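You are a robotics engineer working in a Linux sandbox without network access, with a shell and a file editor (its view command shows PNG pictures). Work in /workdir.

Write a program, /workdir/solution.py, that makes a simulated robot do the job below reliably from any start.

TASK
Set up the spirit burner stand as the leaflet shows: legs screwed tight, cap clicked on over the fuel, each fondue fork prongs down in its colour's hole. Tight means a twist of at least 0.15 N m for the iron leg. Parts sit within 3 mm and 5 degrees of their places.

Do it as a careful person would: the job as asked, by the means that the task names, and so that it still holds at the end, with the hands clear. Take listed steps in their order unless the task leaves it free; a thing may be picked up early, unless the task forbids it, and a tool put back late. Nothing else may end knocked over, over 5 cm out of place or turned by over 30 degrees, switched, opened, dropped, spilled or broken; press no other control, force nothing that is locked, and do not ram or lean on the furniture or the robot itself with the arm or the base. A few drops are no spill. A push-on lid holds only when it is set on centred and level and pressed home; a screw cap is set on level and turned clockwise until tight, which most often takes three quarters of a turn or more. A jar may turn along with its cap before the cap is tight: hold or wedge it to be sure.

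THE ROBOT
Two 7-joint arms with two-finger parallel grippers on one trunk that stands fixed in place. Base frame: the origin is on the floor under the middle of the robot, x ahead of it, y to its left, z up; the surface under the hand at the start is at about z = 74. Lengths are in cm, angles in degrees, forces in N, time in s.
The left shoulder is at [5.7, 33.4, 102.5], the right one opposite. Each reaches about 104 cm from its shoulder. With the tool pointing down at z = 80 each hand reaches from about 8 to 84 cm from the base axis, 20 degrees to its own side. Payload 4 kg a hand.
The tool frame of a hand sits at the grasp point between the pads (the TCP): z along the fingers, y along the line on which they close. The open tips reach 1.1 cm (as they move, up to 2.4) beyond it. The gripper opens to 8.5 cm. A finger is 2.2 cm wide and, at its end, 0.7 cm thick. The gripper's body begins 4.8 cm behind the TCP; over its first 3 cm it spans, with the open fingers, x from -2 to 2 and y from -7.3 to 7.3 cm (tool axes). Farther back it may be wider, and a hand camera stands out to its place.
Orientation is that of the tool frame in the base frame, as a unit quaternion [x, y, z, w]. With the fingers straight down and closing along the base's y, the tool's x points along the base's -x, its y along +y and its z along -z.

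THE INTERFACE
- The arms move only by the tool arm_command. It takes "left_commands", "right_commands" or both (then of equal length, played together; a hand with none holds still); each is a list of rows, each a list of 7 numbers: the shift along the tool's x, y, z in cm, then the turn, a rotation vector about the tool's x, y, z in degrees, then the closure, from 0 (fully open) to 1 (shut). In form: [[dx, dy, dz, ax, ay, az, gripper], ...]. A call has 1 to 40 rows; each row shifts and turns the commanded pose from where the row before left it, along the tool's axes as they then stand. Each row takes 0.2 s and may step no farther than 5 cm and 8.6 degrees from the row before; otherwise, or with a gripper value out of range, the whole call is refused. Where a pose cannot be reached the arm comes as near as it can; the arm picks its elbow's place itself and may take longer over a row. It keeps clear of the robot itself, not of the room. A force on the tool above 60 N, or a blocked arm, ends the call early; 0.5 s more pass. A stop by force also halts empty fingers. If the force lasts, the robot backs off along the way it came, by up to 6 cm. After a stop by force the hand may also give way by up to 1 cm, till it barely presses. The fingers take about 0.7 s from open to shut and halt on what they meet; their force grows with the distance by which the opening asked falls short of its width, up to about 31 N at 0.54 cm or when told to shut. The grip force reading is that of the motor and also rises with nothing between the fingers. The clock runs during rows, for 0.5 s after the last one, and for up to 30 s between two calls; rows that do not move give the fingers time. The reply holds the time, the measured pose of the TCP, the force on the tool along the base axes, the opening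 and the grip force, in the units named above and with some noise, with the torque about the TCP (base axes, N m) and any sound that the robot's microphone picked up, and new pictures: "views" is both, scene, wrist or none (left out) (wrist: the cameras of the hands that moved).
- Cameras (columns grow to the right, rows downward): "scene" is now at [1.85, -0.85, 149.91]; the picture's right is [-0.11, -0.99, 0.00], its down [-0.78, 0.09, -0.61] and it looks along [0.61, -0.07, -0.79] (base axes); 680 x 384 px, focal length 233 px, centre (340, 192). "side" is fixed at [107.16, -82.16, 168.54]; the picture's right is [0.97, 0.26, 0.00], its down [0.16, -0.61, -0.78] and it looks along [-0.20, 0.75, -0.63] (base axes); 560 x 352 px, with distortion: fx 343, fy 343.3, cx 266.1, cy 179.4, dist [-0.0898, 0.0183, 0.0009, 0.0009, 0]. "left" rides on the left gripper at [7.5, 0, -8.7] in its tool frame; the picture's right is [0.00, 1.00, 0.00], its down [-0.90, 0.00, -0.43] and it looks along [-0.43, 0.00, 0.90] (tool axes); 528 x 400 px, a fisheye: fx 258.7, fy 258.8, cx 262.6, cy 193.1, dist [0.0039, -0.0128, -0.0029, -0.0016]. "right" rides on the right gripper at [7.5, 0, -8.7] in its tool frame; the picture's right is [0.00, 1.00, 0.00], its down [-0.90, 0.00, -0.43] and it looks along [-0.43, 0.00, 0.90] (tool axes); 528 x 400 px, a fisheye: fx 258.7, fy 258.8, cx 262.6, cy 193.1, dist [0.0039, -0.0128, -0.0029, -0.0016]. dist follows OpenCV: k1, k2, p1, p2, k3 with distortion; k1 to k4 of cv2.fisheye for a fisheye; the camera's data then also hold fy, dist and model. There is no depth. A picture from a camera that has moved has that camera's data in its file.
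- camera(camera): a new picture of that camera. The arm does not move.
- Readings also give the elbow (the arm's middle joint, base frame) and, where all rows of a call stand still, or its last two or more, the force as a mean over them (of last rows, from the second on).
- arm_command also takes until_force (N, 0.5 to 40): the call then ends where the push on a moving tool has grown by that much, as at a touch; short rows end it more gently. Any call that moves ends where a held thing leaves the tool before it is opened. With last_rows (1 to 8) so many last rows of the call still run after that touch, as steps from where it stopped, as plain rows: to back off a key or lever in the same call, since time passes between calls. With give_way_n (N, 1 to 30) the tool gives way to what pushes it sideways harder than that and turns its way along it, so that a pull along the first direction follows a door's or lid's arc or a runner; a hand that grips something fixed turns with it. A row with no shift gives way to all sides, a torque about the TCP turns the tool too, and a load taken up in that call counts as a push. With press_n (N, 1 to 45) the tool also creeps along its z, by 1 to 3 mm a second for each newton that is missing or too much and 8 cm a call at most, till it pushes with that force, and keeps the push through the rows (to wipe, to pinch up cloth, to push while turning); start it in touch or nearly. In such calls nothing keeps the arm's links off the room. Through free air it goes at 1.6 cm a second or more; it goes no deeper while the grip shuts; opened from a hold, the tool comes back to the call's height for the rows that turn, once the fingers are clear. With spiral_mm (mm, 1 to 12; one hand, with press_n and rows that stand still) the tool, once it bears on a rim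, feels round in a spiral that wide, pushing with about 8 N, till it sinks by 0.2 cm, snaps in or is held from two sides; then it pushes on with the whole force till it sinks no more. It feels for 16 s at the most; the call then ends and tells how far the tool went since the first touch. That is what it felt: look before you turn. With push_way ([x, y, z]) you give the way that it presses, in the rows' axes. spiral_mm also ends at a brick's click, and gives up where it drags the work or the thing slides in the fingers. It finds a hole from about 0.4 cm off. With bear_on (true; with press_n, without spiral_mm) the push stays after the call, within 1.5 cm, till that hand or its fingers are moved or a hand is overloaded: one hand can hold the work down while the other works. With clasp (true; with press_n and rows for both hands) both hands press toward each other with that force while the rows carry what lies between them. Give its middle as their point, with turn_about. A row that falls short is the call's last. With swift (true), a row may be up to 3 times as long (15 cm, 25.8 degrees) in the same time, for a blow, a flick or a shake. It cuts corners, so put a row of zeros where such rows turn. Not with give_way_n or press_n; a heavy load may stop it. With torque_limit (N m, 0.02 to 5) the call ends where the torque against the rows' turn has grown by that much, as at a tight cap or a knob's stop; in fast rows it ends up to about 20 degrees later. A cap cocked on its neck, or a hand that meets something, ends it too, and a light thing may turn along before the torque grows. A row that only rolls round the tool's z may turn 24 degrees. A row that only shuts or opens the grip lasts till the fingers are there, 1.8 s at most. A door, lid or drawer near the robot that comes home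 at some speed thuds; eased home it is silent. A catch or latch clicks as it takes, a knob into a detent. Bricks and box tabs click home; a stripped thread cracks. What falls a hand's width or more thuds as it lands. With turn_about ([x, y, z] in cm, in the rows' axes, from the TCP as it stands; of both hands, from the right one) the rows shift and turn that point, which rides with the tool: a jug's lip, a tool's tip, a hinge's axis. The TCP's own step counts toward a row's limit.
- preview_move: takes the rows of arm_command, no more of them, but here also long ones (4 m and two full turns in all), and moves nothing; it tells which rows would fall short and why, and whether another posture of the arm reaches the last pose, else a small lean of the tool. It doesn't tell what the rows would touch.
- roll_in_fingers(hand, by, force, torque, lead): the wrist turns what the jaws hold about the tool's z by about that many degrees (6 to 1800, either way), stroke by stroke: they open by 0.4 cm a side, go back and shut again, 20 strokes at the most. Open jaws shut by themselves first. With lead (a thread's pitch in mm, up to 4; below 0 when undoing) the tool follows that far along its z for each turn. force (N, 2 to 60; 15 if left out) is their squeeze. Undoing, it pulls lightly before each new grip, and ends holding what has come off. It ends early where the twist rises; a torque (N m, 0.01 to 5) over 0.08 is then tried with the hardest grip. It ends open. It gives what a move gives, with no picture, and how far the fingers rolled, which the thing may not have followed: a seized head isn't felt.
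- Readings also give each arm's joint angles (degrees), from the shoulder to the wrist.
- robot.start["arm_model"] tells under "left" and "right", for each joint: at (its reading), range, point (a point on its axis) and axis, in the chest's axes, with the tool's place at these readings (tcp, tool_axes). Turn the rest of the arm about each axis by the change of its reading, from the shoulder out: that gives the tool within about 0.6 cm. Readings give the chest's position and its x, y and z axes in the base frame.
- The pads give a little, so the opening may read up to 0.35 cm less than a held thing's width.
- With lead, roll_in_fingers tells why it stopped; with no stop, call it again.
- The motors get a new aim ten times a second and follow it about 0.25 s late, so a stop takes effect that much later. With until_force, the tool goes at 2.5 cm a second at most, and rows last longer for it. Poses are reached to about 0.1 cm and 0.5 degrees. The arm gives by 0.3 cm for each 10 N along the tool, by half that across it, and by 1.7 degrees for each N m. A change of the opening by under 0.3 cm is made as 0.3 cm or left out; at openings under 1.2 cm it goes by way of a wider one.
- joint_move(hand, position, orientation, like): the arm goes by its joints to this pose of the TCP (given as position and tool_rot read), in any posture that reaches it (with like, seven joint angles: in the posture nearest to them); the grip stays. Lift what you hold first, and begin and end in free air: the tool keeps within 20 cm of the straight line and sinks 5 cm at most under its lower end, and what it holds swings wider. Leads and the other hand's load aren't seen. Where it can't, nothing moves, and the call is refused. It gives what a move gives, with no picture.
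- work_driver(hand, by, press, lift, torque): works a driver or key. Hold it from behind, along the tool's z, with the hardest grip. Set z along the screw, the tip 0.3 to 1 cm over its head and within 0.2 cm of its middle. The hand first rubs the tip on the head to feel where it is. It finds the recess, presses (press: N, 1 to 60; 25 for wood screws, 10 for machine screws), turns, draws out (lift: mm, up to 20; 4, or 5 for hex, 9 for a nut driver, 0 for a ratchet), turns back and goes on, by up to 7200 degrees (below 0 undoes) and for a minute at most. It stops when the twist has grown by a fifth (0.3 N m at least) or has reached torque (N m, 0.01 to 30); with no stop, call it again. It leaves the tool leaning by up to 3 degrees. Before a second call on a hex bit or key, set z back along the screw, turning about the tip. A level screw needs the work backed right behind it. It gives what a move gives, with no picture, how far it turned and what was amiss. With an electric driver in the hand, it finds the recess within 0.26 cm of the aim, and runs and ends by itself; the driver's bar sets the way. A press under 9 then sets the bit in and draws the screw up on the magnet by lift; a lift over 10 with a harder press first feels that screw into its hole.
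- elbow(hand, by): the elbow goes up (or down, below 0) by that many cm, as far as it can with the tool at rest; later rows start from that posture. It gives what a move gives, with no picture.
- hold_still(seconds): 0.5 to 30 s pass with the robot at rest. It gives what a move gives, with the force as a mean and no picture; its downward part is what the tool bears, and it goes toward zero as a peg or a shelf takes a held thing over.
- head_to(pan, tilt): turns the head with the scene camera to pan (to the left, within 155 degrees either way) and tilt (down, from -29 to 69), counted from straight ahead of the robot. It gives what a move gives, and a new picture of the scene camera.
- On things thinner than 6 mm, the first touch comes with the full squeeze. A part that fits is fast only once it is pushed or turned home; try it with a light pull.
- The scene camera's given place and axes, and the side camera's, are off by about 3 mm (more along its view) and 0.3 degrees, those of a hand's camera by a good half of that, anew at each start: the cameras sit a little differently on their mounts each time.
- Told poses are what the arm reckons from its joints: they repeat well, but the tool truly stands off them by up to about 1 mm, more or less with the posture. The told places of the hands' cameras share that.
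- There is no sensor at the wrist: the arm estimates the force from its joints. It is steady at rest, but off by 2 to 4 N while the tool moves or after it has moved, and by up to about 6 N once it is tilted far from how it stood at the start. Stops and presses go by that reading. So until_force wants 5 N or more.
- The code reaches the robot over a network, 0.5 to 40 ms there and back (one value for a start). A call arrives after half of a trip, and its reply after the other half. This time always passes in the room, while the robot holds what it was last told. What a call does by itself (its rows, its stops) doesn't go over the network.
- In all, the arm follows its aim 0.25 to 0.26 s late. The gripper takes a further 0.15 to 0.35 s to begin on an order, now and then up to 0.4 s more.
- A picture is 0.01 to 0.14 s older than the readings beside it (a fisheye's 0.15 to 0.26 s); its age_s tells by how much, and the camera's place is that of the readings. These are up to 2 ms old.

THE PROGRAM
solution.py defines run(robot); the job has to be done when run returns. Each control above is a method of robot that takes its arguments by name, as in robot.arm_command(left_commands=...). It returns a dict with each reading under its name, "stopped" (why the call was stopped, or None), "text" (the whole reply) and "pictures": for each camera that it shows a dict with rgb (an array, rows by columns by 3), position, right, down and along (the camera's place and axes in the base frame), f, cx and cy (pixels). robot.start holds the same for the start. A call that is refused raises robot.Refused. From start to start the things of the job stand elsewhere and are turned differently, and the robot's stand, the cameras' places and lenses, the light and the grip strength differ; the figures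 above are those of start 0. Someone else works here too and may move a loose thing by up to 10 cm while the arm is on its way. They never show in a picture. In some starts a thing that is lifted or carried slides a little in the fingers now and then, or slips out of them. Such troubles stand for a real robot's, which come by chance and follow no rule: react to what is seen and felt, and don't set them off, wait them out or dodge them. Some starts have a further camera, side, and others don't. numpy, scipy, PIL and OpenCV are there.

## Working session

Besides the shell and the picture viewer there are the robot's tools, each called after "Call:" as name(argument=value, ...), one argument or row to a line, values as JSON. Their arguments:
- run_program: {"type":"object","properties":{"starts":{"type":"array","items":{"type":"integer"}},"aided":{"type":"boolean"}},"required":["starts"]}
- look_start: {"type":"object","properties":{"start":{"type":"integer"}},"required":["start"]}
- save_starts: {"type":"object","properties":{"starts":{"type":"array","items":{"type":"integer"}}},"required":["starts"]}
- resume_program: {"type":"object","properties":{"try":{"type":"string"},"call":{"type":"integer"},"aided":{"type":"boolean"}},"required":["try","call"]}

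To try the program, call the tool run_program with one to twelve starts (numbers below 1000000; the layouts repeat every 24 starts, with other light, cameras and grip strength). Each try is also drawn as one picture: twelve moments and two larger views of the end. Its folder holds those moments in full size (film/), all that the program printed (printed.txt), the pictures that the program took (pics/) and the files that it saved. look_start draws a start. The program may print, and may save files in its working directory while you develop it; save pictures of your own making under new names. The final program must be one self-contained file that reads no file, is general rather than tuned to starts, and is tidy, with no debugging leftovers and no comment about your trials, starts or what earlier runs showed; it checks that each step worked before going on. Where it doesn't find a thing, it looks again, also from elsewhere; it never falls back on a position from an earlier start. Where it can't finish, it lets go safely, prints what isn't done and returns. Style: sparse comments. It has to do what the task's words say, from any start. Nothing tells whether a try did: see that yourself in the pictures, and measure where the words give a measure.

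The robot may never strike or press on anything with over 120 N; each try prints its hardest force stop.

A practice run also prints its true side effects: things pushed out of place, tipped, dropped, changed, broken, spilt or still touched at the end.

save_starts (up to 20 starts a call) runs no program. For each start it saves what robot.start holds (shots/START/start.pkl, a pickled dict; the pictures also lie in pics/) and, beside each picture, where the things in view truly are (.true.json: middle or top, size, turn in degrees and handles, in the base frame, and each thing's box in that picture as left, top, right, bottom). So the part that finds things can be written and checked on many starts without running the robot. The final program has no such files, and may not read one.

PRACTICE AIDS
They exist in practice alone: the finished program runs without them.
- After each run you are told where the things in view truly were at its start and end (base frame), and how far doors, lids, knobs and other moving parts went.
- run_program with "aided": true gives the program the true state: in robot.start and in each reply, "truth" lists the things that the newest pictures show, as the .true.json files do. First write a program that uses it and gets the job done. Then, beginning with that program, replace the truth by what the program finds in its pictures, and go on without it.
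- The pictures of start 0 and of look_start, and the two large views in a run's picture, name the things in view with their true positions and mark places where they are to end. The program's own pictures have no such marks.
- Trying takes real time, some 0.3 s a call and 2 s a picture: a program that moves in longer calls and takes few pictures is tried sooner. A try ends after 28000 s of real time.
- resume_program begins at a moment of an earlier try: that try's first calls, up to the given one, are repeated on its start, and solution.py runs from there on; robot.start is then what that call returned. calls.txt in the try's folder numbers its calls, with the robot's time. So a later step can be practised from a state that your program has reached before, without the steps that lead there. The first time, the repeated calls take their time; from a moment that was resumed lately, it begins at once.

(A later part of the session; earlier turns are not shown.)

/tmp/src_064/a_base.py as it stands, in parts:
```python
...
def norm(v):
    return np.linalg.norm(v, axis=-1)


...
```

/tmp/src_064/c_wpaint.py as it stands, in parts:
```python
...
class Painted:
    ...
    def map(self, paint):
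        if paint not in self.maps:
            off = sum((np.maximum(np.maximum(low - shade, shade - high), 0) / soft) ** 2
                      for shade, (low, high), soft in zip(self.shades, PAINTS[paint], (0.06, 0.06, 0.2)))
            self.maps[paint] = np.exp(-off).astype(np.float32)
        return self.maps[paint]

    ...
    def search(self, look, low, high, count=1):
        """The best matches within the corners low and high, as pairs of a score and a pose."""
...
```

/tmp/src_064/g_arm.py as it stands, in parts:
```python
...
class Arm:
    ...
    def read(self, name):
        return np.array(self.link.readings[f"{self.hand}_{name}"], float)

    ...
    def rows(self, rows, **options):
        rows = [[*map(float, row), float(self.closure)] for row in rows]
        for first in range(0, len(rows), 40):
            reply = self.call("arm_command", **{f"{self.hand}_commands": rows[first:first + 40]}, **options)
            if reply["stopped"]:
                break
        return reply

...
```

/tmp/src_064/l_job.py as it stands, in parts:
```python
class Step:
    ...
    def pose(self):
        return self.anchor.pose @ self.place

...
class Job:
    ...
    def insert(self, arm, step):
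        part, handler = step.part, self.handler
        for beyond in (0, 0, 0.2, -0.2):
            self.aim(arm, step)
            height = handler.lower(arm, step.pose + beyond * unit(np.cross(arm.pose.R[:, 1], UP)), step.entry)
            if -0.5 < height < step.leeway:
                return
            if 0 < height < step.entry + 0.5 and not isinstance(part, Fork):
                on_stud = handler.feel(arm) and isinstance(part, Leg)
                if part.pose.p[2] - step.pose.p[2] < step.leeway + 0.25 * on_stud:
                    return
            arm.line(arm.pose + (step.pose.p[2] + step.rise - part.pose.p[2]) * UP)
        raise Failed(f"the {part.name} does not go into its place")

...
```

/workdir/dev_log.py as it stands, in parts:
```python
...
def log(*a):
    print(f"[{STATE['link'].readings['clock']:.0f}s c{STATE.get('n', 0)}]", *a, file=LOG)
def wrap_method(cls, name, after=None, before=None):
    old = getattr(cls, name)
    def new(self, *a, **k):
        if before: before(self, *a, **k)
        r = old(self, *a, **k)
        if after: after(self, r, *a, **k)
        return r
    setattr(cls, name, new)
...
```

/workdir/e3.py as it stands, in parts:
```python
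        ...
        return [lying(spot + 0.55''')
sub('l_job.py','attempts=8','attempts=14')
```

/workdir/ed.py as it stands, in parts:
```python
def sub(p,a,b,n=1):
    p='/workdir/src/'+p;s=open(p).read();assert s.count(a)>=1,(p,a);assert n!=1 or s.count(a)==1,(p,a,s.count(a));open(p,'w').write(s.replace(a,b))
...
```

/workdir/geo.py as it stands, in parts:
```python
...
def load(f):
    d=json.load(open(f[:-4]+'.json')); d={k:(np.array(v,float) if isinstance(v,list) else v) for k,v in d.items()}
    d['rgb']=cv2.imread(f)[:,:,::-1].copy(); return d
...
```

Call:
run_program(
  starts=[236,237,238,239,240,241,242,243,244,245,246,247],
)

```text
start 236: the program ran to its end; ended at 1923 s after 1072 calls; force stops 0; side effects: none; picture: runs/064_start236/film.png
truly, at the start (base frame, cm): fondue board middle [53.6, -7.4, 77.5], turned -41.0 degrees; burner cup middle [73.7, -49.6, 75.2], turned -74.0 degrees; fuel tin middle [71.9, -42.0, 75.4], turned 114.0 degrees; pot ring middle [61.5, 35.0, 74.7], turned -112.0 degrees; small caquelon middle [85.5, 29.9, 77.4], turned 86.0 degrees; red dipping fork middle [55.1, -29.1, 76.1], turned -89.0 degrees; yellow dipping fork middle [55.1, -33.3, 76.1], turned -89.0 degrees; green dipping fork middle [55.2, -37.5, 76.1], turned -89.0 degrees; blue dipping fork middle [55.2, -41.7, 76.1], turned -89.0 degrees; iron leg middle [56.6, 17.3, 75.3], turned 142.0 degrees; iron leg middle [42.7, 20.1, 75.3], turned 105.0 degrees; iron leg middle [69.6, 19.7, 75.3], turned 162.0 degrees; burner cap middle [75.9, -31.6, 75.1], turned -129.0 degrees; fork rest middle [53.2, -35.4, 75.0], turned -89.0 degrees
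truly, at the end (base frame, cm): fondue board middle [53.5, -7.3, 77.5], turned -41.0 degrees; burner cup middle [50.7, -4.9, 77.2], turned -28.0 degrees; fuel tin middle [50.7, -4.9, 77.8], turned 155.0 degrees; pot ring middle [50.6, -4.8, 85.3], turned -161.0 degrees; small caquelon middle [47.2, -5.4, 88.9], turned -172.0 degrees; red dipping fork middle [58.3, -18.9, 87.0], turned 95.0 degrees; yellow dipping fork middle [60.2, -16.5, 87.0], turned -12.0 degrees; green dipping fork middle [63.5, -13.3, 87.0], turned 49.0 degrees; blue dipping fork middle [65.7, -10.5, 87.0], turned 3.0 degrees; iron leg middle [44.4, -3.6, 80.7], turned 81.0 degrees; iron leg middle [54.9, 0.0, 80.7], turned 163.0 degrees; iron leg middle [52.8, -10.9, 80.7], turned 77.0 degrees; burner cap middle [50.7, -4.9, 78.5], turned -99.0 degrees; fork rest middle [53.2, -35.4, 75.0], turned -89.0 degrees
293 s: the leg 1 slipped out of the fingers
445 s: the leg has come off its stud
940 s: the leg 3 slipped out of the fingers
1078 s: the leg 3 slipped out of the fingers
1407 s: the red fork slipped out of the fingers
1804 s: the blue fork slipped out of the fingers

start 237: the program ran to its end; ended at 1484 s after 805 calls; force stops 0; side effects: none; picture: runs/064_start237/film.png
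truly, at the start (base frame, cm): fondue board middle [54.8, -5.7, 77.5], turned 172.0 degrees; burner cup middle [81.1, -11.9, 75.2], turned 136.0 degrees; fuel tin middle [83.7, -32.5, 75.4], turned -163.0 degrees; pot ring middle [54.0, 41.5, 74.7], turned -31.0 degrees; small caquelon middle [83.2, 36.3, 77.4], turned -102.0 degrees; red dipping fork middle [68.2, -22.9, 76.1], turned -90.0 degrees; yellow dipping fork middle [68.2, -27.1, 76.1], turned -90.0 degrees; green dipping fork middle [68.2, -31.3, 76.1], turned -90.0 degrees; blue dipping fork middle [68.2, -35.5, 76.1], turned -90.0 degrees; iron leg middle [62.0, 17.1, 75.3], turned 161.0 degrees; iron leg middle [44.9, 16.7, 75.3], turned 170.0 degrees; iron leg middle [75.2, 14.3, 75.3], turned -107.0 degrees; burner cap middle [60.3, -46.5, 75.1], turned -41.0 degrees; fork rest middle [66.2, -29.2, 75.0], turned -90.0 degrees
truly, at the end (base frame, cm): fondue board middle [54.7, -5.7, 77.5], turned 172.0 degrees; burner cup middle [58.4, -6.1, 77.2], turned -128.0 degrees; fuel tin middle [58.4, -6.1, 77.8], turned -52.0 degrees; pot ring middle [58.5, -6.1, 85.3], turned 52.0 degrees; small caquelon middle [61.1, -3.9, 88.9], turned 42.0 degrees; red dipping fork middle [45.4, 2.1, 87.0], turned 127.0 degrees; yellow dipping fork middle [44.9, -1.9, 87.0], turned 127.0 degrees; green dipping fork middle [44.5, -6.0, 87.0], turned 112.0 degrees; blue dipping fork middle [43.0, -9.5, 87.0], turned -158.0 degrees; iron leg middle [53.4, -2.2, 80.7], turned 177.0 degrees; iron leg middle [57.6, -12.5, 80.7], turned 164.0 degrees; iron leg middle [64.4, -3.7, 80.7], turned 135.0 degrees; burner cap middle [58.4, -6.1, 78.5], turned -8.0 degrees

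start 238: the program ran to its end; ended at 1505 s after 768 calls; force stops 0; side effects: none; picture: runs/064_start238/film.png
truly, at the start (base frame, cm): fondue board middle [59.9, 4.0, 77.5], turned 89.0 degrees; burner cup middle [76.8, 17.6, 75.2], turned -137.0 degrees; fuel tin middle [76.6, -3.9, 75.4], turned 41.0 degrees; pot ring middle [61.4, 38.8, 74.7], turned -86.0 degrees; small caquelon middle [85.4, 44.6, 77.4], turned 123.0 degrees; red dipping fork middle [54.3, -19.4, 76.1], turned -112.0 degrees; yellow dipping fork middle [52.7, -23.3, 76.1], turned -112.0 degrees; green dipping fork middle [51.1, -27.1, 76.1], turned -112.0 degrees; blue dipping fork middle [49.5, -31.0, 76.1], turned -112.0 degrees; iron leg middle [38.0, 19.5, 75.3], turned -150.0 degrees; iron leg middle [65.4, 24.0, 75.3], turned 173.0 degrees; iron leg middle [42.3, 7.9, 75.3], turned 116.0 degrees; burner cap middle [75.4, -38.4, 75.1], turned -9.0 degrees; fork rest middle [50.0, -24.4, 75.0], turned -112.0 degrees
truly, at the end (base frame, cm): fondue board middle [59.9, 4.0, 77.5], turned 89.0 degrees; burner cup middle [59.9, 0.3, 77.2], turned -148.0 degrees; fuel tin middle [59.9, 0.3, 77.8], turned 103.0 degrees; pot ring middle [59.8, 0.3, 85.3], turned -151.0 degrees; small caquelon middle [62.5, -2.0, 88.9], turned -42.0 degrees; red dipping fork middle [66.6, 15.0, 87.0], turned 118.0 degrees; yellow dipping fork middle [62.5, 15.0, 87.0], turned 119.0 degrees; green dipping fork middle [58.4, 15.1, 87.0], turned 134.0 degrees; blue dipping fork middle [54.4, 15.2, 87.0], turned 134.0 degrees; iron leg middle [53.5, 0.3, 80.7], turned 78.0 degrees; iron leg middle [63.1, 5.8, 80.7], turned 133.0 degrees; burner cap middle [59.9, 0.3,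 78.5], turned 49.0 degrees
132 s: the burner cup slipped out of the fingers
182 s: the burner cup has moved
275 s: the burner cap slipped out of the fingers

start 239: the program ran to its end; ended at 1496 s after 809 calls; force stops 0; side effects: none; picture: runs/064_start239/film.png
truly, at the start (base frame, cm): fondue board middle [61.6, 0.1, 77.5], turned -93.0 degrees; burner cup middle [90.8, -27.5, 75.2], turned -111.0 degrees; fuel tin middle [78.9, 3.8, 75.4], turned -11.0 degrees; pot ring middle [54.9, 41.3, 74.7], turned 47.0 degrees; small caquelon middle [80.9, 43.4, 77.4], turned -50.0 degrees; red dipping fork middle [64.8, -20.8, 76.1], turned -84.0 degrees; yellow dipping fork middle [65.2, -24.9, 76.1], turned -84.0 degrees; green dipping fork middle [65.6, -29.1, 76.1], turned -84.0 degrees; blue dipping fork middle [66.0, -33.3, 76.1], turned -84.0 degrees; iron leg middle [75.6, 19.5, 75.3], turned 86.0 degrees; iron leg middle [61.0, 25.3, 75.3], turned 159.0 degrees; iron leg middle [47.1, -1.3, 75.3], turned 98.0 degrees; burner cap middle [58.5, -43.6, 75.1], turned -58.0 degrees; fork rest middle [63.4, -27.2, 75.0], turned -84.0 degrees
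truly, at the end (base frame, cm): fondue board middle [61.3, 0.3, 77.5], turned -92.0 degrees; burner cup middle [61.5, 4.2, 77.2], turned 42.0 degrees; fuel tin middle [61.5, 4.2, 77.8], turned 33.0 degrees; pot ring middle [61.5, 4.1, 85.3], turned -92.0 degrees; small caquelon middle [58.9, 6.5, 88.9], turned 138.0 degrees; red dipping fork middle [55.4, -9.6, 87.0], turned 118.0 degrees; yellow dipping fork middle [58.7, -10.9, 87.0], turned -18.0 degrees; green dipping fork middle [62.9, -11.1, 87.0], turned -2.0 degrees; blue dipping fork middle [66.8, -10.0, 87.0], turned -168.0 degrees; iron leg middle [67.9, 3.8, 80.7], turned 88.0 degrees; iron leg middle [58.5, 9.7, 80.7], turned 91.0 degrees; iron leg middle [58.1, -1.3, 80.7], turned 75.0 degrees; burner cap middle [61.5, 4.2, 78.5], turned -15.0 degrees
761 s: the leg 3 slipped out of the fingers

start 240: the program ran to its end; ended at 1754 s after 942 calls; force stops 0; side effects: none; picture: runs/064_start240/film.png
truly, at the start (base frame, cm): fondue board middle [65.8, 8.7, 77.5], turned -96.0 degrees; burner cup middle [77.0, -15.5, 75.2], turned -16.0 degrees; fuel tin middle [90.0, -22.5, 75.4], turned 110.0 degrees; pot ring middle [46.1, 37.5, 74.7], turned -126.0 degrees; small caquelon middle [80.3, 46.0, 77.4], turned -80.0 degrees; red dipping fork middle [58.4, -13.8, 76.1], turned -99.0 degrees; yellow dipping fork middle [57.7, -17.9, 76.1], turned -99.0 degrees; green dipping fork middle [57.0, -22.1, 76.1], turned -99.0 degrees; blue dipping fork middle [56.4, -26.2, 76.1], turned -99.0 degrees; iron leg middle [39.8, 18.7, 75.3], turned 48.0 degrees; iron leg middle [51.1, 5.3, 75.3], turned -99.0 degrees; iron leg middle [83.4, 14.3, 75.3], turned 69.0 degrees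; burner cap middle [71.7, -33.8, 75.1], turned 92.0 degrees; fork rest middle [55.4, -19.7, 75.0], turned -99.0 degrees
truly, at the end (base frame, cm): fondue board middle [64.7, 10.1, 77.5], turned -95.0 degrees; burner cup middle [65.1, 13.8, 77.2], turned -7.0 degrees; fuel tin middle [65.1, 14.0, 77.8], turned 156.0 degrees; pot ring middle [65.1, 13.8, 85.3], turned -95.0 degrees; small caquelon middle [62.5, 16.4, 88.9], turned 135.0 degrees; red dipping fork middle [58.3, 0.2, 87.0], turned 116.0 degrees; yellow dipping fork middle [62.2, -0.6, 87.0], turned -20.0 degrees; green dipping fork middle [65.6, -1.4, 87.0], turned -6.0 degrees; blue dipping fork middle [69.6, -1.7, 87.0], turned -6.0 degrees; iron leg middle [61.3, 8.6, 80.7], turned 75.0 degrees; iron leg middle [62.3, 19.6, 80.7], turned -133.0 degrees; iron leg middle [71.4, 13.2, 80.7], turned 29.0 degrees; burner cap middle [65.1, 13.8, 78.5], turned 69.0 degrees
332 s: the fuel tin slipped out of the fingers

start 241: the program ran to its end; ended at 1653 s after 924 calls; force stops 0; side effects: none; picture: runs/064_start241/film.png
truly, at the start (base frame, cm): fondue board middle [58.1, -3.5, 77.5], turned -175.0 degrees; burner cup middle [50.7, 19.5, 75.2], turned 121.0 degrees; fuel tin middle [51.6, 28.1, 75.4], turned -75.0 degrees; pot ring middle [71.3, -48.2, 74.7], turned 60.0 degrees; small caquelon middle [40.2, -45.2, 77.4], turned -90.0 degrees; red dipping fork middle [68.8, 16.6, 76.1], turned 88.0 degrees; yellow dipping fork middle [68.9, 20.8, 76.1], turned 88.0 degrees; green dipping fork middle [69.1, 25.0, 76.1], turned 88.0 degrees; blue dipping fork middle [69.3, 29.2, 76.1], turned 88.0 degrees; iron leg middle [80.1, -8.3, 75.3], turned -12.0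 degrees; iron leg middle [73.1, -30.0, 75.3], turned -171.0 degrees; iron leg middle [54.1, -51.4, 75.3], turned -11.0 degrees; burner cap middle [39.9, 30.8, 75.1], turned 67.0 degrees; leaflet middle [31.1, -9.5, 87.3], turned 90.0 degrees; fork rest middle [71.0, 22.9, 75.0], turned 88.0 degrees
truly, at the end (base frame, cm): fondue board middle [58.0, -3.5, 77.5], turned -175.0 degrees; burner cup middle [61.8, -3.2, 77.2], turned 109.0 degrees; fuel tin middle [61.9, -3.2, 77.8], turned -83.0 degrees; pot ring middle [61.8, -3.1, 85.3], turned 65.0 degrees; small caquelon middle [63.9, -0.4, 88.9], turned 55.0 degrees; red dipping fork middle [46.6, 1.1, 87.0], turned -25.0 degrees; yellow dipping fork middle [47.3, -2.0, 87.0], turned 155.0 degrees; green dipping fork middle [48.0, -6.0, 87.0], turned 125.0 degrees; blue dipping fork middle [48.5, -10.5, 87.0], turned 81.0 degrees; iron leg middle [56.0, -0.5, 80.7], turned -69.0 degrees; iron leg middle [67.1, 0.4, 80.7], turned -62.0 degrees; iron leg middle [62.3, -9.6, 80.7], turned -78.0 degrees; burner cap middle [61.8, -3.2, 78.5], turned 40.0 degrees

start 242: the program ran to its end; ended at 1644 s after 904 calls; force stops 0; side effects: none; picture: runs/064_start242/film.png
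truly, at the start (base frame, cm): fondue board middle [63.4, -2.4, 77.5], turned 91.0 degrees; burner cup middle [47.5, 2.5, 75.2], turned 8.0 degrees; fuel tin middle [44.1, 24.4, 75.4], turned -71.0 degrees; pot ring middle [76.3, -35.3, 74.7], turned 75.0 degrees; small caquelon middle [50.1, -42.6, 77.4], turned 84.0 degrees; red dipping fork middle [68.5, 18.2, 76.1], turned 73.0 degrees; yellow dipping fork middle [69.7, 22.2, 76.1], turned 73.0 degrees; green dipping fork middle [70.9, 26.2, 76.1], turned 73.0 degrees; blue dipping fork middle [72.2, 30.2, 76.1], turned 73.0 degrees; iron leg middle [78.1, -2.0, 75.3], turned -111.0 degrees; iron leg middle [82.0, -17.3, 75.3], turned -144.0 degrees; iron leg middle [69.1, -21.6, 75.3], turned 144.0 degrees; burner cap middle [57.2, 41.7, 75.1], turned -89.0 degrees; leaflet middle [32.6, -3.0, 87.3], turned 90.0 degrees; fork rest middle [72.2, 23.6, 75.0], turned 73.0 degrees
truly, at the end (base frame, cm): fondue board middle [63.3, -2.4, 77.5], turned 90.0 degrees; burner cup middle [63.4, -6.1, 77.2], turned 34.0 degrees; fuel tin middle [63.4, -6.2, 77.8], turned -93.0 degrees; pot ring middle [63.3, -6.2, 85.3], turned 90.0 degrees; small caquelon middle [66.1, -8.5, 88.9], turned -40.0 degrees; red dipping fork middle [69.4, 7.8, 87.0], turned 15.0 degrees; yellow dipping fork middle [65.8, 8.6, 87.0], turned 120.0 degrees; green dipping fork middle [61.7, 8.6, 87.0], turned 121.0 degrees; blue dipping fork middle [57.7, 8.6, 87.0], turned 120.0 degrees; iron leg middle [56.9, -6.2, 80.7], turned -71.0 degrees; iron leg middle [66.5, -0.6, 80.7], turned -54.0 degrees; iron leg middle [66.5, -11.7, 80.7], turned -68.0 degrees; burner cap middle [63.4, -6.1, 78.5], turned -118.0 degrees

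start 243: the program ran to its end; ended at 1424 s after 739 calls; force stops 0; side effects: none; picture: runs/064_start243/film.png
truly, at the start (base frame, cm): fondue board middle [56.3, 2.9, 77.5], turned 8.0 degrees; burner cup middle [78.4, -37.2, 75.2], turned 92.0 degrees; fuel tin middle [79.6, -16.5, 75.4], turned 102.0 degrees; pot ring middle [58.3, 41.0, 74.7], turned -94.0 degrees; small caquelon middle [81.6, 40.7, 77.4], turned -45.0 degrees; red dipping fork middle [53.4, -14.6, 76.1], turned -81.0 degrees; yellow dipping fork middle [54.0, -18.8, 76.1], turned -81.0 degrees; green dipping fork middle [54.7, -22.9, 76.1], turned -81.0 degrees; blue dipping fork middle [55.4, -27.1, 76.1], turned -81.0 degrees; iron leg middle [45.1, 19.1, 75.3], turned 104.0 degrees; iron leg middle [38.7, 22.7, 75.3], turned -70.0 degrees; iron leg middle [57.3, 21.3, 75.3], turned 48.0 degrees; burner cap middle [58.7, -43.9, 75.1], turned -179.0 degrees; fork rest middle [52.4, -21.2, 75.0], turned -81.0 degrees
truly, at the end (base frame, cm): fondue board middle [56.2, 3.0, 77.5], turned 7.0 degrees; burner cup middle [52.5, 2.6, 77.2], turned 179.0 degrees; fuel tin middle [52.4, 2.6, 77.8], turned -173.0 degrees; pot ring middle [52.6, 2.5, 85.3], turned -113.0 degrees; small caquelon middle [50.7, -0.3, 88.9], turned -123.0 degrees; red dipping fork middle [68.1, -1.3, 87.0], turned 127.0 degrees; yellow dipping fork middle [67.5, 1.9, 87.0], turned 36.0 degrees; green dipping fork middle [67.0, 6.0, 87.0], turned 37.0 degrees; blue dipping fork middle [66.4, 9.9, 87.0], turned 37.0 degrees; iron leg middle [58.4, 0.1, 80.7], turned 161.0 degrees; iron leg middle [51.7, 8.9, 80.7], turned 39.0 degrees; iron leg middle [47.4, -1.4, 80.7], turned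 73.0 degrees; burner cap middle [52.5, 2.6, 78.5], turned -142.0 degrees

start 244: the program ran to its end; ended at 1421 s after 775 calls; force stops 0; side effects: none; picture: runs/064_start244/film.png
truly, at the start (base frame, cm): fondue board middle [59.6, 3.6, 77.5], turned 99.0 degrees; burner cup middle [55.0, -43.0, 75.2], turned -16.0 degrees; fuel tin middle [76.5, -41.8, 75.4], turned -121.0 degrees; pot ring middle [42.6, 35.4, 74.7], turned -12.0 degrees; small caquelon middle [75.9, 34.2, 77.4], turned -88.0 degrees; red dipping fork middle [61.9, -17.4, 76.1], turned -83.0 degrees; yellow dipping fork middle [62.4, -21.6, 76.1], turned -83.0 degrees; green dipping fork middle [62.9, -25.8, 76.1], turned -83.0 degrees; blue dipping fork middle [63.4, -29.9, 76.1], turned -83.0 degrees; iron leg middle [31.8, 8.1, 75.3], turned 48.0 degrees; iron leg middle [57.6, 35.7, 75.3], turned -67.0 degrees; iron leg middle [76.9, 13.4, 75.3], turned 9.0 degrees; burner cap middle [82.5, -27.8, 75.1], turned 145.0 degrees; fork rest middle [60.6, -23.9, 75.0], turned -83.0 degrees
truly, at the end (base frame, cm): fondue board middle [59.6, 3.6, 77.5], turned 99.0 degrees; burner cup middle [60.3, -0.2, 77.2], turned 22.0 degrees; fuel tin middle [60.2, -0.2, 77.8], turned -86.0 degrees; pot ring middle [60.2, -0.1, 85.3], turned 99.0 degrees; small caquelon middle [63.3, -1.9, 88.9], turned -31.0 degrees; red dipping fork middle [64.4, 15.5, 87.0], turned 128.0 degrees; yellow dipping fork middle [60.4, 14.9, 87.0], turned 128.0 degrees; green dipping fork middle [56.5, 14.3, 87.0], turned 129.0 degrees; blue dipping fork middle [52.6, 13.1, 87.0], turned 69.0 degrees; iron leg middle [53.9, -1.1, 80.7], turned -137.0 degrees; iron leg middle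 [64.2, -5.1, 80.7], turned 69.0 degrees; iron leg middle [62.5, 5.8, 80.7], turned 161.0 degrees; burner cap middle [60.3, -0.2, 78.5], turned -130.0 degrees

start 245: the program ran to its end; ended at 1854 s after 1066 calls; force stops 0; side effects: none; picture: runs/064_start245/film.png
truly, at the start (base frame, cm): fondue board middle [70.9, -5.9, 77.5], turned -89.0 degrees; burner cup middle [66.7, 36.8, 75.2], turned -133.0 degrees; fuel tin middle [79.5, 28.2, 75.4], turned -79.0 degrees; pot ring middle [78.6, -38.4, 74.7], turned -8.0 degrees; small caquelon middle [43.7, -42.3, 77.4], turned -139.0 degrees; red dipping fork middle [60.7, 13.1, 76.1], turned 92.0 degrees; yellow dipping fork middle [60.5, 17.2, 76.1], turned 92.0 degrees; green dipping fork middle [60.4, 21.4, 76.1], turned 92.0 degrees; blue dipping fork middle [60.3, 25.6, 76.1], turned 92.0 degrees; iron leg middle [85.9, 10.8, 75.3], turned 60.0 degrees; iron leg middle [52.5, 1.5, 75.3], turned 107.0 degrees; iron leg middle [54.0, -13.4, 75.3], turned -127.0 degrees; burner cap middle [52.7, 35.0, 75.1], turned -125.0 degrees; leaflet middle [36.1, -4.5, 87.3], turned 90.0 degrees; fork rest middle [62.5, 19.4, 75.0], turned 92.0 degrees
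truly, at the end (base frame, cm): fondue board middle [62.0, -7.2, 77.5], turned -70.0 degrees; burner cup middle [60.8, -3.7, 77.2], turned -174.0 degrees; fuel tin middle [60.7, -3.7, 77.8], turned -134.0 degrees; pot ring middle [60.6, -3.7, 85.3], turned 50.0 degrees; small caquelon middle [57.5, -2.6, 88.9], turned 160.0 degrees; red dipping fork middle [60.6, -19.5, 87.0], turned 83.0 degrees; yellow dipping fork middle [63.0, -18.2, 87.0], turned 6.0 degrees; green dipping fork middle [67.6, -17.1, 87.0], turned 5.0 degrees; blue dipping fork middle [71.4, -15.9, 87.0], turned 5.0 degrees; iron leg middle [59.6, -10.0, 80.7], turned 39.0 degrees; iron leg middle [55.8, 0.4, 80.7], turned 54.0 degrees; iron leg middle [66.7, -1.5, 80.7], turned -79.0 degrees; burner cap middle [60.8, -3.7, 78.5], turned -151.0 degrees

start 246: the program ran to its end; ended at 1720 s after 1004 calls; force stops 0; side effects: none; picture: runs/064_start246/film.png
truly, at the start (base frame, cm): fondue board middle [69.5, -4.2, 77.5], turned 90.0 degrees; burner cup middle [52.5, -1.7, 75.2], turned -62.0 degrees; fuel tin middle [74.5, 36.6, 75.4], turned -50.0 degrees; pot ring middle [86.1, -39.8, 74.7], turned -18.0 degrees; small caquelon middle [47.9, -48.2, 77.4], turned -46.0 degrees; red dipping fork middle [65.3, 15.1, 76.1], turned 98.0 degrees; yellow dipping fork middle [64.7, 19.3, 76.1], turned 98.0 degrees; green dipping fork middle [64.1, 23.5, 76.1], turned 98.0 degrees; blue dipping fork middle [63.5, 27.6, 76.1], turned 98.0 degrees; iron leg middle [68.2, -24.0, 75.3], turned -55.0 degrees; iron leg middle [51.5, -13.0, 75.3], turned -127.0 degrees; iron leg middle [88.6, -13.3, 75.3], turned 115.0 degrees; burner cap middle [46.5, 30.6, 75.1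], turned 141.0 degrees; leaflet middle [36.1, -4.5, 87.3], turned 90.0 degrees; fork rest middle [66.4, 21.7, 75.0], turned 98.0 degrees
truly, at the end (base frame, cm): fondue board middle [66.0, -9.7, 77.5], turned 84.0 degrees; burner cup middle [65.7, -13.5, 77.2], turned -84.0 degrees; fuel tin middle [65.7, -13.5, 77.8], turned -131.0 degrees; pot ring middle [65.6, -13.5, 85.3], turned 84.0 degrees; small caquelon middle [68.1, -16.1, 88.9], turned -46.0 degrees; red dipping fork middle [73.3, -0.3, 87.0], turned 9.0 degrees; yellow dipping fork middle [69.8, 1.0, 87.0], turned 114.0 degrees; green dipping fork middle [65.7, 1.4, 87.0], turned 114.0 degrees; blue dipping fork middle [61.9, 1.8, 87.0], turned 114.0 degrees; iron leg middle [68.2, -19.3, 80.7], turned -68.0 degrees; iron leg middle [59.3, -12.8, 80.7], turned -110.0 degrees; iron leg middle [69.4, -8.3, 80.7], turned 103.0 degrees; burner cap middle [65.7, -13.5, 78.5], turned 59.0 degrees

start 247: the program ran to its end; ended at 1699 s after 999 calls; force stops 0; side effects: none; picture: runs/064_start247/film.png
truly, at the start (base frame, cm): fondue board middle [81.9, -9.1, 77.5], turned -12.0 degrees; burner cup middle [52.9, 8.9, 75.2], turned -4.0 degrees; fuel tin middle [46.2, 12.6, 75.4], turned -13.0 degrees; pot ring middle [66.2, -48.0, 74.7], turned -4.0 degrees; small caquelon middle [47.9, -47.5, 77.4], turned 95.0 degrees; red dipping fork middle [68.9, 8.5, 76.1], turned 83.0 degrees; yellow dipping fork middle [69.4, 12.6, 76.1], turned 83.0 degrees; green dipping fork middle [69.9, 16.8, 76.1], turned 83.0 degrees; blue dipping fork middle [70.5, 21.0, 76.1], turned 83.0 degrees; iron leg middle [58.3, -10.3, 75.3], turned 113.0 degrees; iron leg middle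 [54.7, -22.5, 75.3], turned 38.0 degrees; iron leg middle [68.3, -32.5, 75.3], turned 13.0 degrees; burner cap middle [50.3, 21.8, 75.1], turned -122.0 degrees; leaflet middle [35.0, -13.4, 87.3], turned 86.0 degrees; fork rest middle [71.6, 14.5, 75.0], turned 83.0 degrees
truly, at the end (base frame, cm): fondue board middle [69.0, -9.0, 77.5], turned -9.0 degrees; burner cup middle [65.4, -8.3, 77.2], turned -29.0 degrees; fuel tin middle [65.3, -8.3, 77.8], turned -36.0 degrees; pot ring middle [65.3, -8.4, 85.3], turned -9.0 degrees; small caquelon middle [62.6, -10.6, 88.9], turned -140.0 degrees; red dipping fork middle [79.2, -16.9, 87.0], turned 65.0 degrees; yellow dipping fork middle [79.5, -13.2, 87.0], turned 20.0 degrees; green dipping fork middle [80.1, -9.3, 87.0], turned 21.0 degrees; blue dipping fork middle [81.1, -5.1, 87.0], turned 65.0 degrees; iron leg middle [70.3, -12.4, 80.7], turned -154.0 degrees; iron leg middle [66.4, -2.0, 80.7], turned -68.0 degrees; iron leg middle [59.3, -10.6, 80.7], turned -38.0 degrees; burner cap middle [65.4, -8.3, 78.5], turned -146.0 degrees
113 s: the leg 3 slipped out of the fingers
```

```bash
cd /workdir && cat > chk.py <<'E'
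import numpy as np,sys
def chk(rows):
    for r in rows.strip().split('\n'):
        v=list(map(float,r.split()));n,bx,by,yaw,rx,ry,ryaw,px,py,pyaw=v[:10];F=np.array(v[10:]).reshape(4,2)
        c,s=np.cos(np.radians(yaw)),np.sin(np.radians(yaw));R=np.array([[c,-s],[s,c]]);o=np.array([bx,by])-R@[3.75,0]
        pot=np.array([px,py])-3.45*np.array([np.cos(np.radians(pyaw)),np.sin(np.radians(pyaw))])
        off=[np.linalg.norm(f-o-R@[14.5,4*i-6]) for i,f in enumerate(F)]
        print(int(n),'ring %.2f %+.0f pot %.2f %+.0f'%(np.linalg.norm([rx,ry]-o),(ryaw-yaw+60)%120-60,np.linalg.norm(pot-o),(pyaw-yaw-230+180)%360-180),'forks off axis',np.round(off,1))
chk(sys.stdin.read())
E
python chk.py <<'E'
236 53.5 -7.3 -41 50.6 -4.8 -161 47.2 -5.4 -172 58.3 -18.9 60.2 -16.5 63.5 -13.3 65.7 -10.5
237 54.7 -5.7 172 58.5 -6.1 52 61.1 -3.9 42 45.4 2.1 44.9 -1.9 44.5 -6.0 43.0 -9.5
238 59.9 4.0 89 59.8 0.3 -151 62.5 -2.0 -42 66.6 15.0 62.5 15.0 58.4 15.1 54.4 15.2
239 61.3 0.3 -92 61.5 4.1 -92 58.9 6.5 138 55.4 -9.6 58.7 -10.9 62.9 -11.1 66.8 -10.0
240 64.7 10.1 -95 65.1 13.8 -95 62.5 16.4 135 58.3 0.2 62.2 -0.6 65.6 -1.4 69.6 -1.7
241 58.0 -3.5 -175 61.8 -3.1 65 63.9 -0.4 55 46.6 1.1 47.3 -2.0 48.0 -6.0 48.5 -10.5
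242 63.3 -2.4 90 63.3 -6.2 90 66.1 -8.5 -40 69.4 7.8 65.8 8.6 61.7 8.6 57.7 8.6
243 56.2 3.0 7 52.6 2.5 -113 50.7 -0.3 -123 68.1 -1.3 67.5 1.9 67.0 6.0 66.4 9.9
244 59.6 3.6 99 60.2 -0.1 99 63.3 -1.9 -31 64.4 15.5 60.4 14.9 56.5 14.3 52.6 13.1
245 62.0 -7.2 -70 60.6 -3.7 50 57.5 -2.6 160 60.6 -19.5 63.0 -18.2 67.6 -17.1 71.4 -15.9
246 66.0 -9.7 84 65.6 -13.5 84 68.1 -16.1 -46 73.3 -0.3 69.8 1.0 65.7 1.4 61.9 1.8
247 69.0 -9.0 -9 65.3 -8.4 -9 62.6 -10.6 -140 79.2 -16.9 79.5 -13.2 80.1 -9.3 81.1 -5.1
E
```

```text
236 ring 0.08 +0 pot 0.10 -1 forks off axis [0.6 0.6 0.7 0.7]
237 ring 0.15 +0 pot 0.12 +0 forks off axis [0.6 0.7 0.7 0.7]
238 ring 0.06 +0 pot 0.12 -1 forks off axis [0.6 0.5 0.4 0.5]
239 ring 0.09 +0 pot 0.15 +0 forks off axis [0.8 0.6 0.6 0.7]
240 ring 0.08 +0 pot 0.15 +0 forks off axis [0.6 0.5 0.6 0.6]
241 ring 0.10 +0 pot 0.19 +0 forks off axis [0.5 0.5 0.7 0.7]
242 ring 0.05 +0 pot 0.21 +0 forks off axis [0.6 0.6 0.5 0.5]
243 ring 0.13 +0 pot 0.11 +0 forks off axis [0.6 0.6 0.5 0.4]
244 ring 0.01 +0 pot 0.16 +0 forks off axis [0.7 0.6 0.7 0.6]
245 ring 0.12 +0 pot 0.11 +0 forks off axis [0.6 0.8 0.5 0.7]
246 ring 0.07 +0 pot 0.21 +0 forks off axis [0.7 0.7 0.6 0.8]
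247 ring 0.01 +0 pot 0.06 -1 forks off axis [0.6 0.6 0.6 0.6]
```

View /workdir/runs/064_start236/film.png

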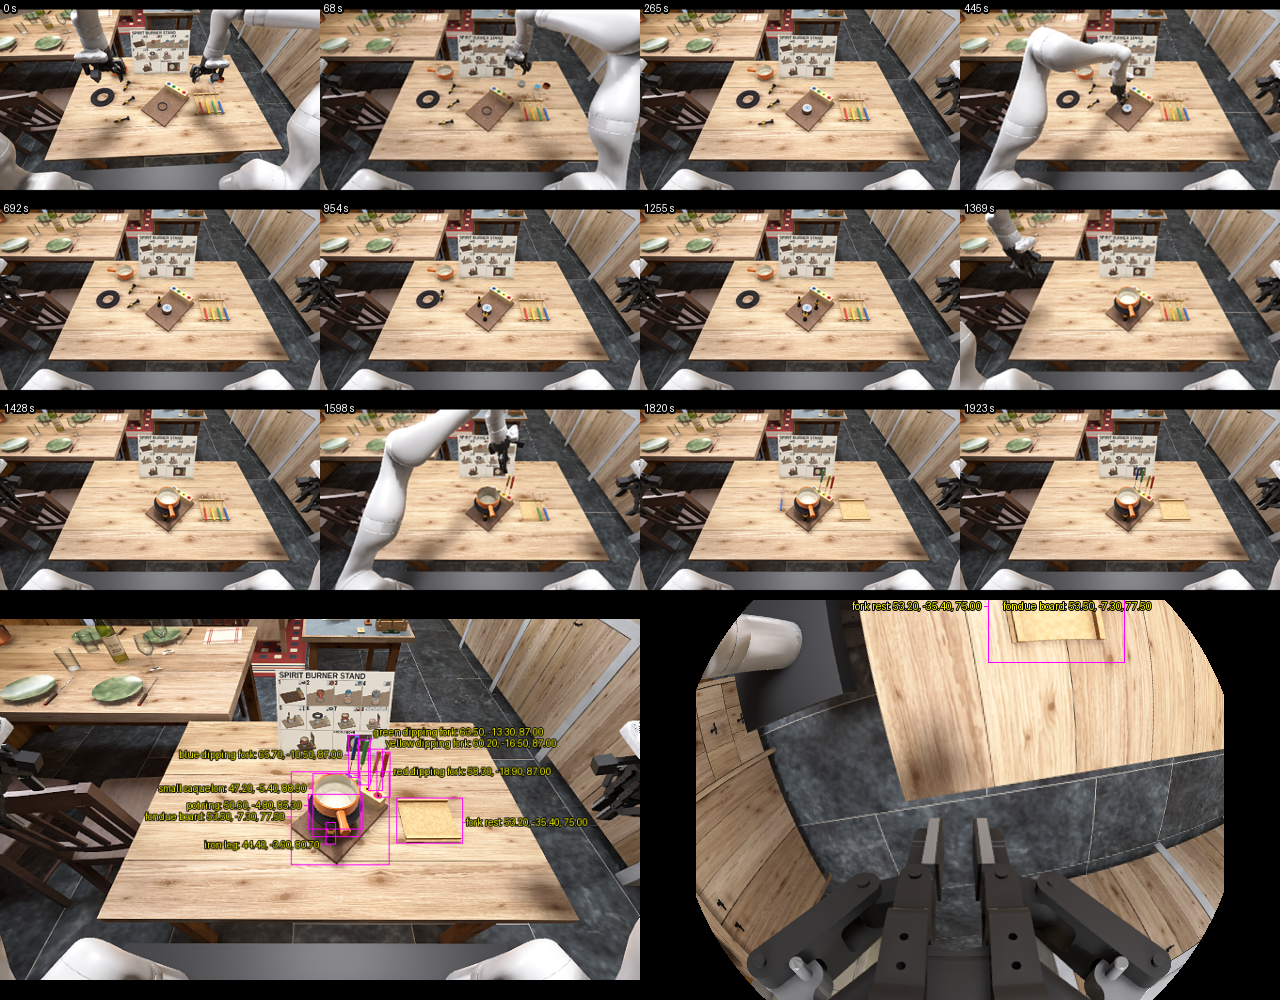

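```bash
cd /workdir && cat > t108.py <<'E'
import glob,re,collections
seqs=[]
for f in sorted(glob.glob('runs/*/log.txt')):
    cur=[]
    for l in open(f):
        if '] grasp ' in l: cur=[]
        m=re.search(r'LOWERED leg \d (\S+) off \[(.*?)\] F \[(.*?)\]',l)
        if m: cur.append(('L',float(m[1]),list(map(float,m[2].split())),list(map(float,m[3].split()))))
        if '  spiral' in l: cur.append(('S',l.split('spiral',1)[1].strip()))
        m=re.search(r'  roll \[(.*?)\] (.*)',l)
        if m and cur:
            seqs.append((f.split('/')[1],cur,float(m[1].split(',')[2]),m[2]));cur=[]
print(len(seqs))
h=collections.Counter();sp=collections.Counter()
for run,cur,z,txt in seqs:
    bad='nothing' in txt
    last=[c for c in cur if c[0]=='L'][-1]
    h[(cur[-1][0],round(last[1]*20)/20,bad)]+=1
    for c in cur:
        if c[0]=='S': sp[re.sub(r'[-\d.]+','#',c[1])[:170]]+=1
    if bad or len([c for c in cur if c[0]=='L'])>1: print(run,'BAD' if bad else '',[(c[1],c[2]) if c[0]=='L' else re.sub(r'[^\d. -]+ ?','',c[1])[:30]+('H' if 'two sides' in c[1] else '') for c in cur],z)
print(sorted(h.items()))
for k,v in sp.items(): print(v,k)
E
python t108.py
```

```text
251
063_start1137 BAD [(0.94, [-0.03, 0.0]), '-0.01-0.24-0.21', (0.65, [-0.11, 0.05])] 84.27
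[(('L', 0.3, False), 1), (('L', 0.35, False), 7), (('L', 0.4, False), 27), (('L', 0.45, False), 45), (('L', 0.5, False), 62), (('L', 0.55, False), 36), (('L', 0.6, False), 21), (('L', 0.65, False), 7), (('L', 0.65, True), 1), (('S', 0.65, False), 1), (('S', 0.75, False), 2), (('S', 0.8, False), 5), (('S', 0.85, False), 15), (('S', 0.9, False), 12), (('S', 0.95, False), 5), (('S', 1.0, False), 3), (('S', 1.05, False), 1)]
22 ['the right tool went since the first touch: [#, #, #]', 'stopped in row # (right hand): it sank and bears again, or is held from two sides; the commanded pose is now the
4 ['the right tool went since the first touch: [#, #, #]']
18 ['the left tool went since the first touch: [#, #, #]', 'stopped in row # (left hand): it sank and bears again, or is held from two sides; the commanded pose is now the m
1 ['the left tool went since the first touch: [#, #, #]']
```

```bash
cd /workdir && for r in 064_start236 $(basename runs/05[78]_start229); do echo $r; cat runs/$r/printed.txt | head -5; n=$(grep -n roll_in runs/$r/calls.txt | head -12 | cut -d: -f2 | cut -d' ' -f1,2 | tr '\n' ';'); echo $n; done; python - <<'E'
import glob
def show(run,n):
    L=[l.split() for l in open(glob.glob(f'/workdir/runs/{run}/calls.txt')[0]) if l[0].isdigit()]
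    for k,l in enumerate(L):
        if l[3]=='roll_in_fingers' and L[k-1][3]!='roll_in_fingers' and any(x[3]=='camera' for x in L[k-12:k]):
            print(l[0],l[1],' '.join(f"{x[3][0]}{float(x[1])-float(p[1]):.0f}" for p,x in zip(L[k-27:k+2],L[k-26:k+3])))
for r in ('064_start236','05[78]_start229','063_start1137'): print(r);show(r,0)
E
```

```text
064_start236
293 s: the leg 1 slipped out of the fingers
445 s: the leg has come off its stud
940 s: the leg 3 slipped out of the fingers
1078 s: the leg 3 slipped out of the fingers
1407 s: the red fork slipped out of the fingers
321 445.1;408 614.6;409 682.3;487 835.0;488 901.2;650 1187.3;653 1241.9;
058_start229
427 s: the leg does not get tight
460 s: the leg 1 has moved
299 419.3;300 421.4;301 423.4;302 425.4;303 427.4;435 680.0;436 747.0;517 909.8;518 962.1;596 1118.2;597 1183.4;
064_start236
321 445.1 h1 c0 a2 h1 c0 a1 a1 a1 a1 a2 a2 h1 c0 j1 j2 h1 c0 a2 h1 c0 a1 a1 a1 a1 a1 a2 r20 a1 a2
408 614.6 a3 h1 c0 a2 h1 c0 a1 a1 a1 a1 a2 a2 h1 c0 j2 h1 c0 a2 h1 c0 a1 a1 a1 a1 a1 a2 r60 r68 a1
487 835.0 h1 c0 a2 h1 c0 a1 a1 a1 a1 a2 a2 h1 c0 j2 j1 h1 c0 a2 h1 c0 a1 a1 a1 a1 a1 a2 r62 r66 a2
650 1187.3 j1 j2 j2 j2 h1 c0 a2 j3 j2 h1 c0 a2 j2 h1 c0 a5 h1 c0 a5 h1 c0 a1 a1 a1 a1 a2 r67 a1 a1
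653 1241.9 j2 h1 c0 a2 j3 j2 h1 c0 a2 j2 h1 c0 a5 h1 c0 a5 h1 c0 a1 a1 a1 a1 a2 r67 a1 a1 r53 a1 a2
05[78]_start229
299 419.3 h1 c0 a2 h1 c0 a1 a1 a1 a1 a2 a2 h1 c0 j2 j1 h1 c0 a2 h1 c0 a1 a1 a1 a1 a1 a2 r26 r2 r2
435 680.0 c0 a2 h1 c0 a1 a1 a1 a1 a2 a2 h1 c0 j2 j2 h1 c0 a2 h1 c0 a1 a1 a1 a1 a1 a2 a15 r60 r67 a1
517 909.8 c0 a2 h1 c0 a1 a1 a1 a1 a2 a2 h1 c0 j1 j1 j1 h1 c0 a2 h1 c0 a1 a1 a1 a1 a1 a2 r67 r52 a1
596 1118.2 c0 a2 h1 c0 a1 a1 a1 a1 a2 a2 h1 c0 j2 j2 j1 h1 c0 a2 h1 c0 a1 a1 a1 a1 a1 a2 r65 r65 a1
063_start1137
281 422.0 j2 j2 h1 c0 a2 h1 c0 a1 a1 a1 a1 a1 a2 a17 a1 h1 c0 a2 h1 c0 a1 a1 a1 a1 a1 a2 r24 a2 a1
284 426.8 c0 a2 h1 c0 a1 a1 a1 a1 a1 a2 a17 a1 h1 c0 a2 h1 c0 a1 a1 a1 a1 a1 a2 r24 a2 a1 r2 r2 r2
401 637.9 h1 c0 a2 h1 c0 a1 a1 a1 a1 a1 a2 h1 c0 j1 j1 h1 c0 a2 h1 c0 a1 a1 a1 a1 a1 a2 r62 r67 a1
483 886.7 h1 c0 a2 h1 c0 a1 a1 a1 a1 a2 a2 h1 c0 j2 h1 c0 a2 h1 c0 a1 a1 a1 a1 a1 a2 a9 r66 r54 a1
602 1158.8 a2 h1 c0 a1 a1 a1 a1 a2 a2 h1 c0 j2 j2 j1 h1 c0 a2 h1 c0 a1 a1 a1 a1 a1 a2 a7 r67 r53 a1
```

```bash
cd /workdir && python - <<'E'
from ed import *
sub('l_job.py','''            if -0.5 < height < step.leeway:
                return
            if 0 < height < step.entry + 0.5 and not isinstance(part, Fork):
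''','''            # Height alone does not tell whether a leg has gone onto its stud or stands on top of it.
            if -0.5 < height < step.leeway and not isinstance(part, Leg):
                return
            if -0.5 < height < step.entry + 0.5 and not isinstance(part, Fork):
''')
E
./mk.sh 6; cat >> solution.py <<'E'
wrap_method(Handler, "feel", lambda s, r, arm: log("  FELT", r, arm.load.part.name, f"{arm.load.part.pose.p[2] - 76:.2f}"))
E
sed -n '/def insert/,/does not go/p' src/l_job.py
```

```text
    def insert(self, arm, step):
        part, handler = step.part, self.handler
        for beyond in (0, 0, 0.2, -0.2):
            self.aim(arm, step)
            height = handler.lower(arm, step.pose + beyond * unit(np.cross(arm.pose.R[:, 1], UP)), step.entry)
            # Height alone does not tell whether a leg has gone onto its stud or stands on top of it.
            if -0.5 < height < step.leeway and not isinstance(part, Leg):
                return
            if -0.5 < height < step.entry + 0.5 and not isinstance(part, Fork):
                on_stud = handler.feel(arm) and isinstance(part, Leg)
                if part.pose.p[2] - step.pose.p[2] < step.leeway + 0.25 * on_stud:
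                    return
            arm.line(arm.pose + (step.pose.p[2] + step.rise - part.pose.p[2]) * UP)
        raise Failed(f"the {part.name} does not go into its place")
```

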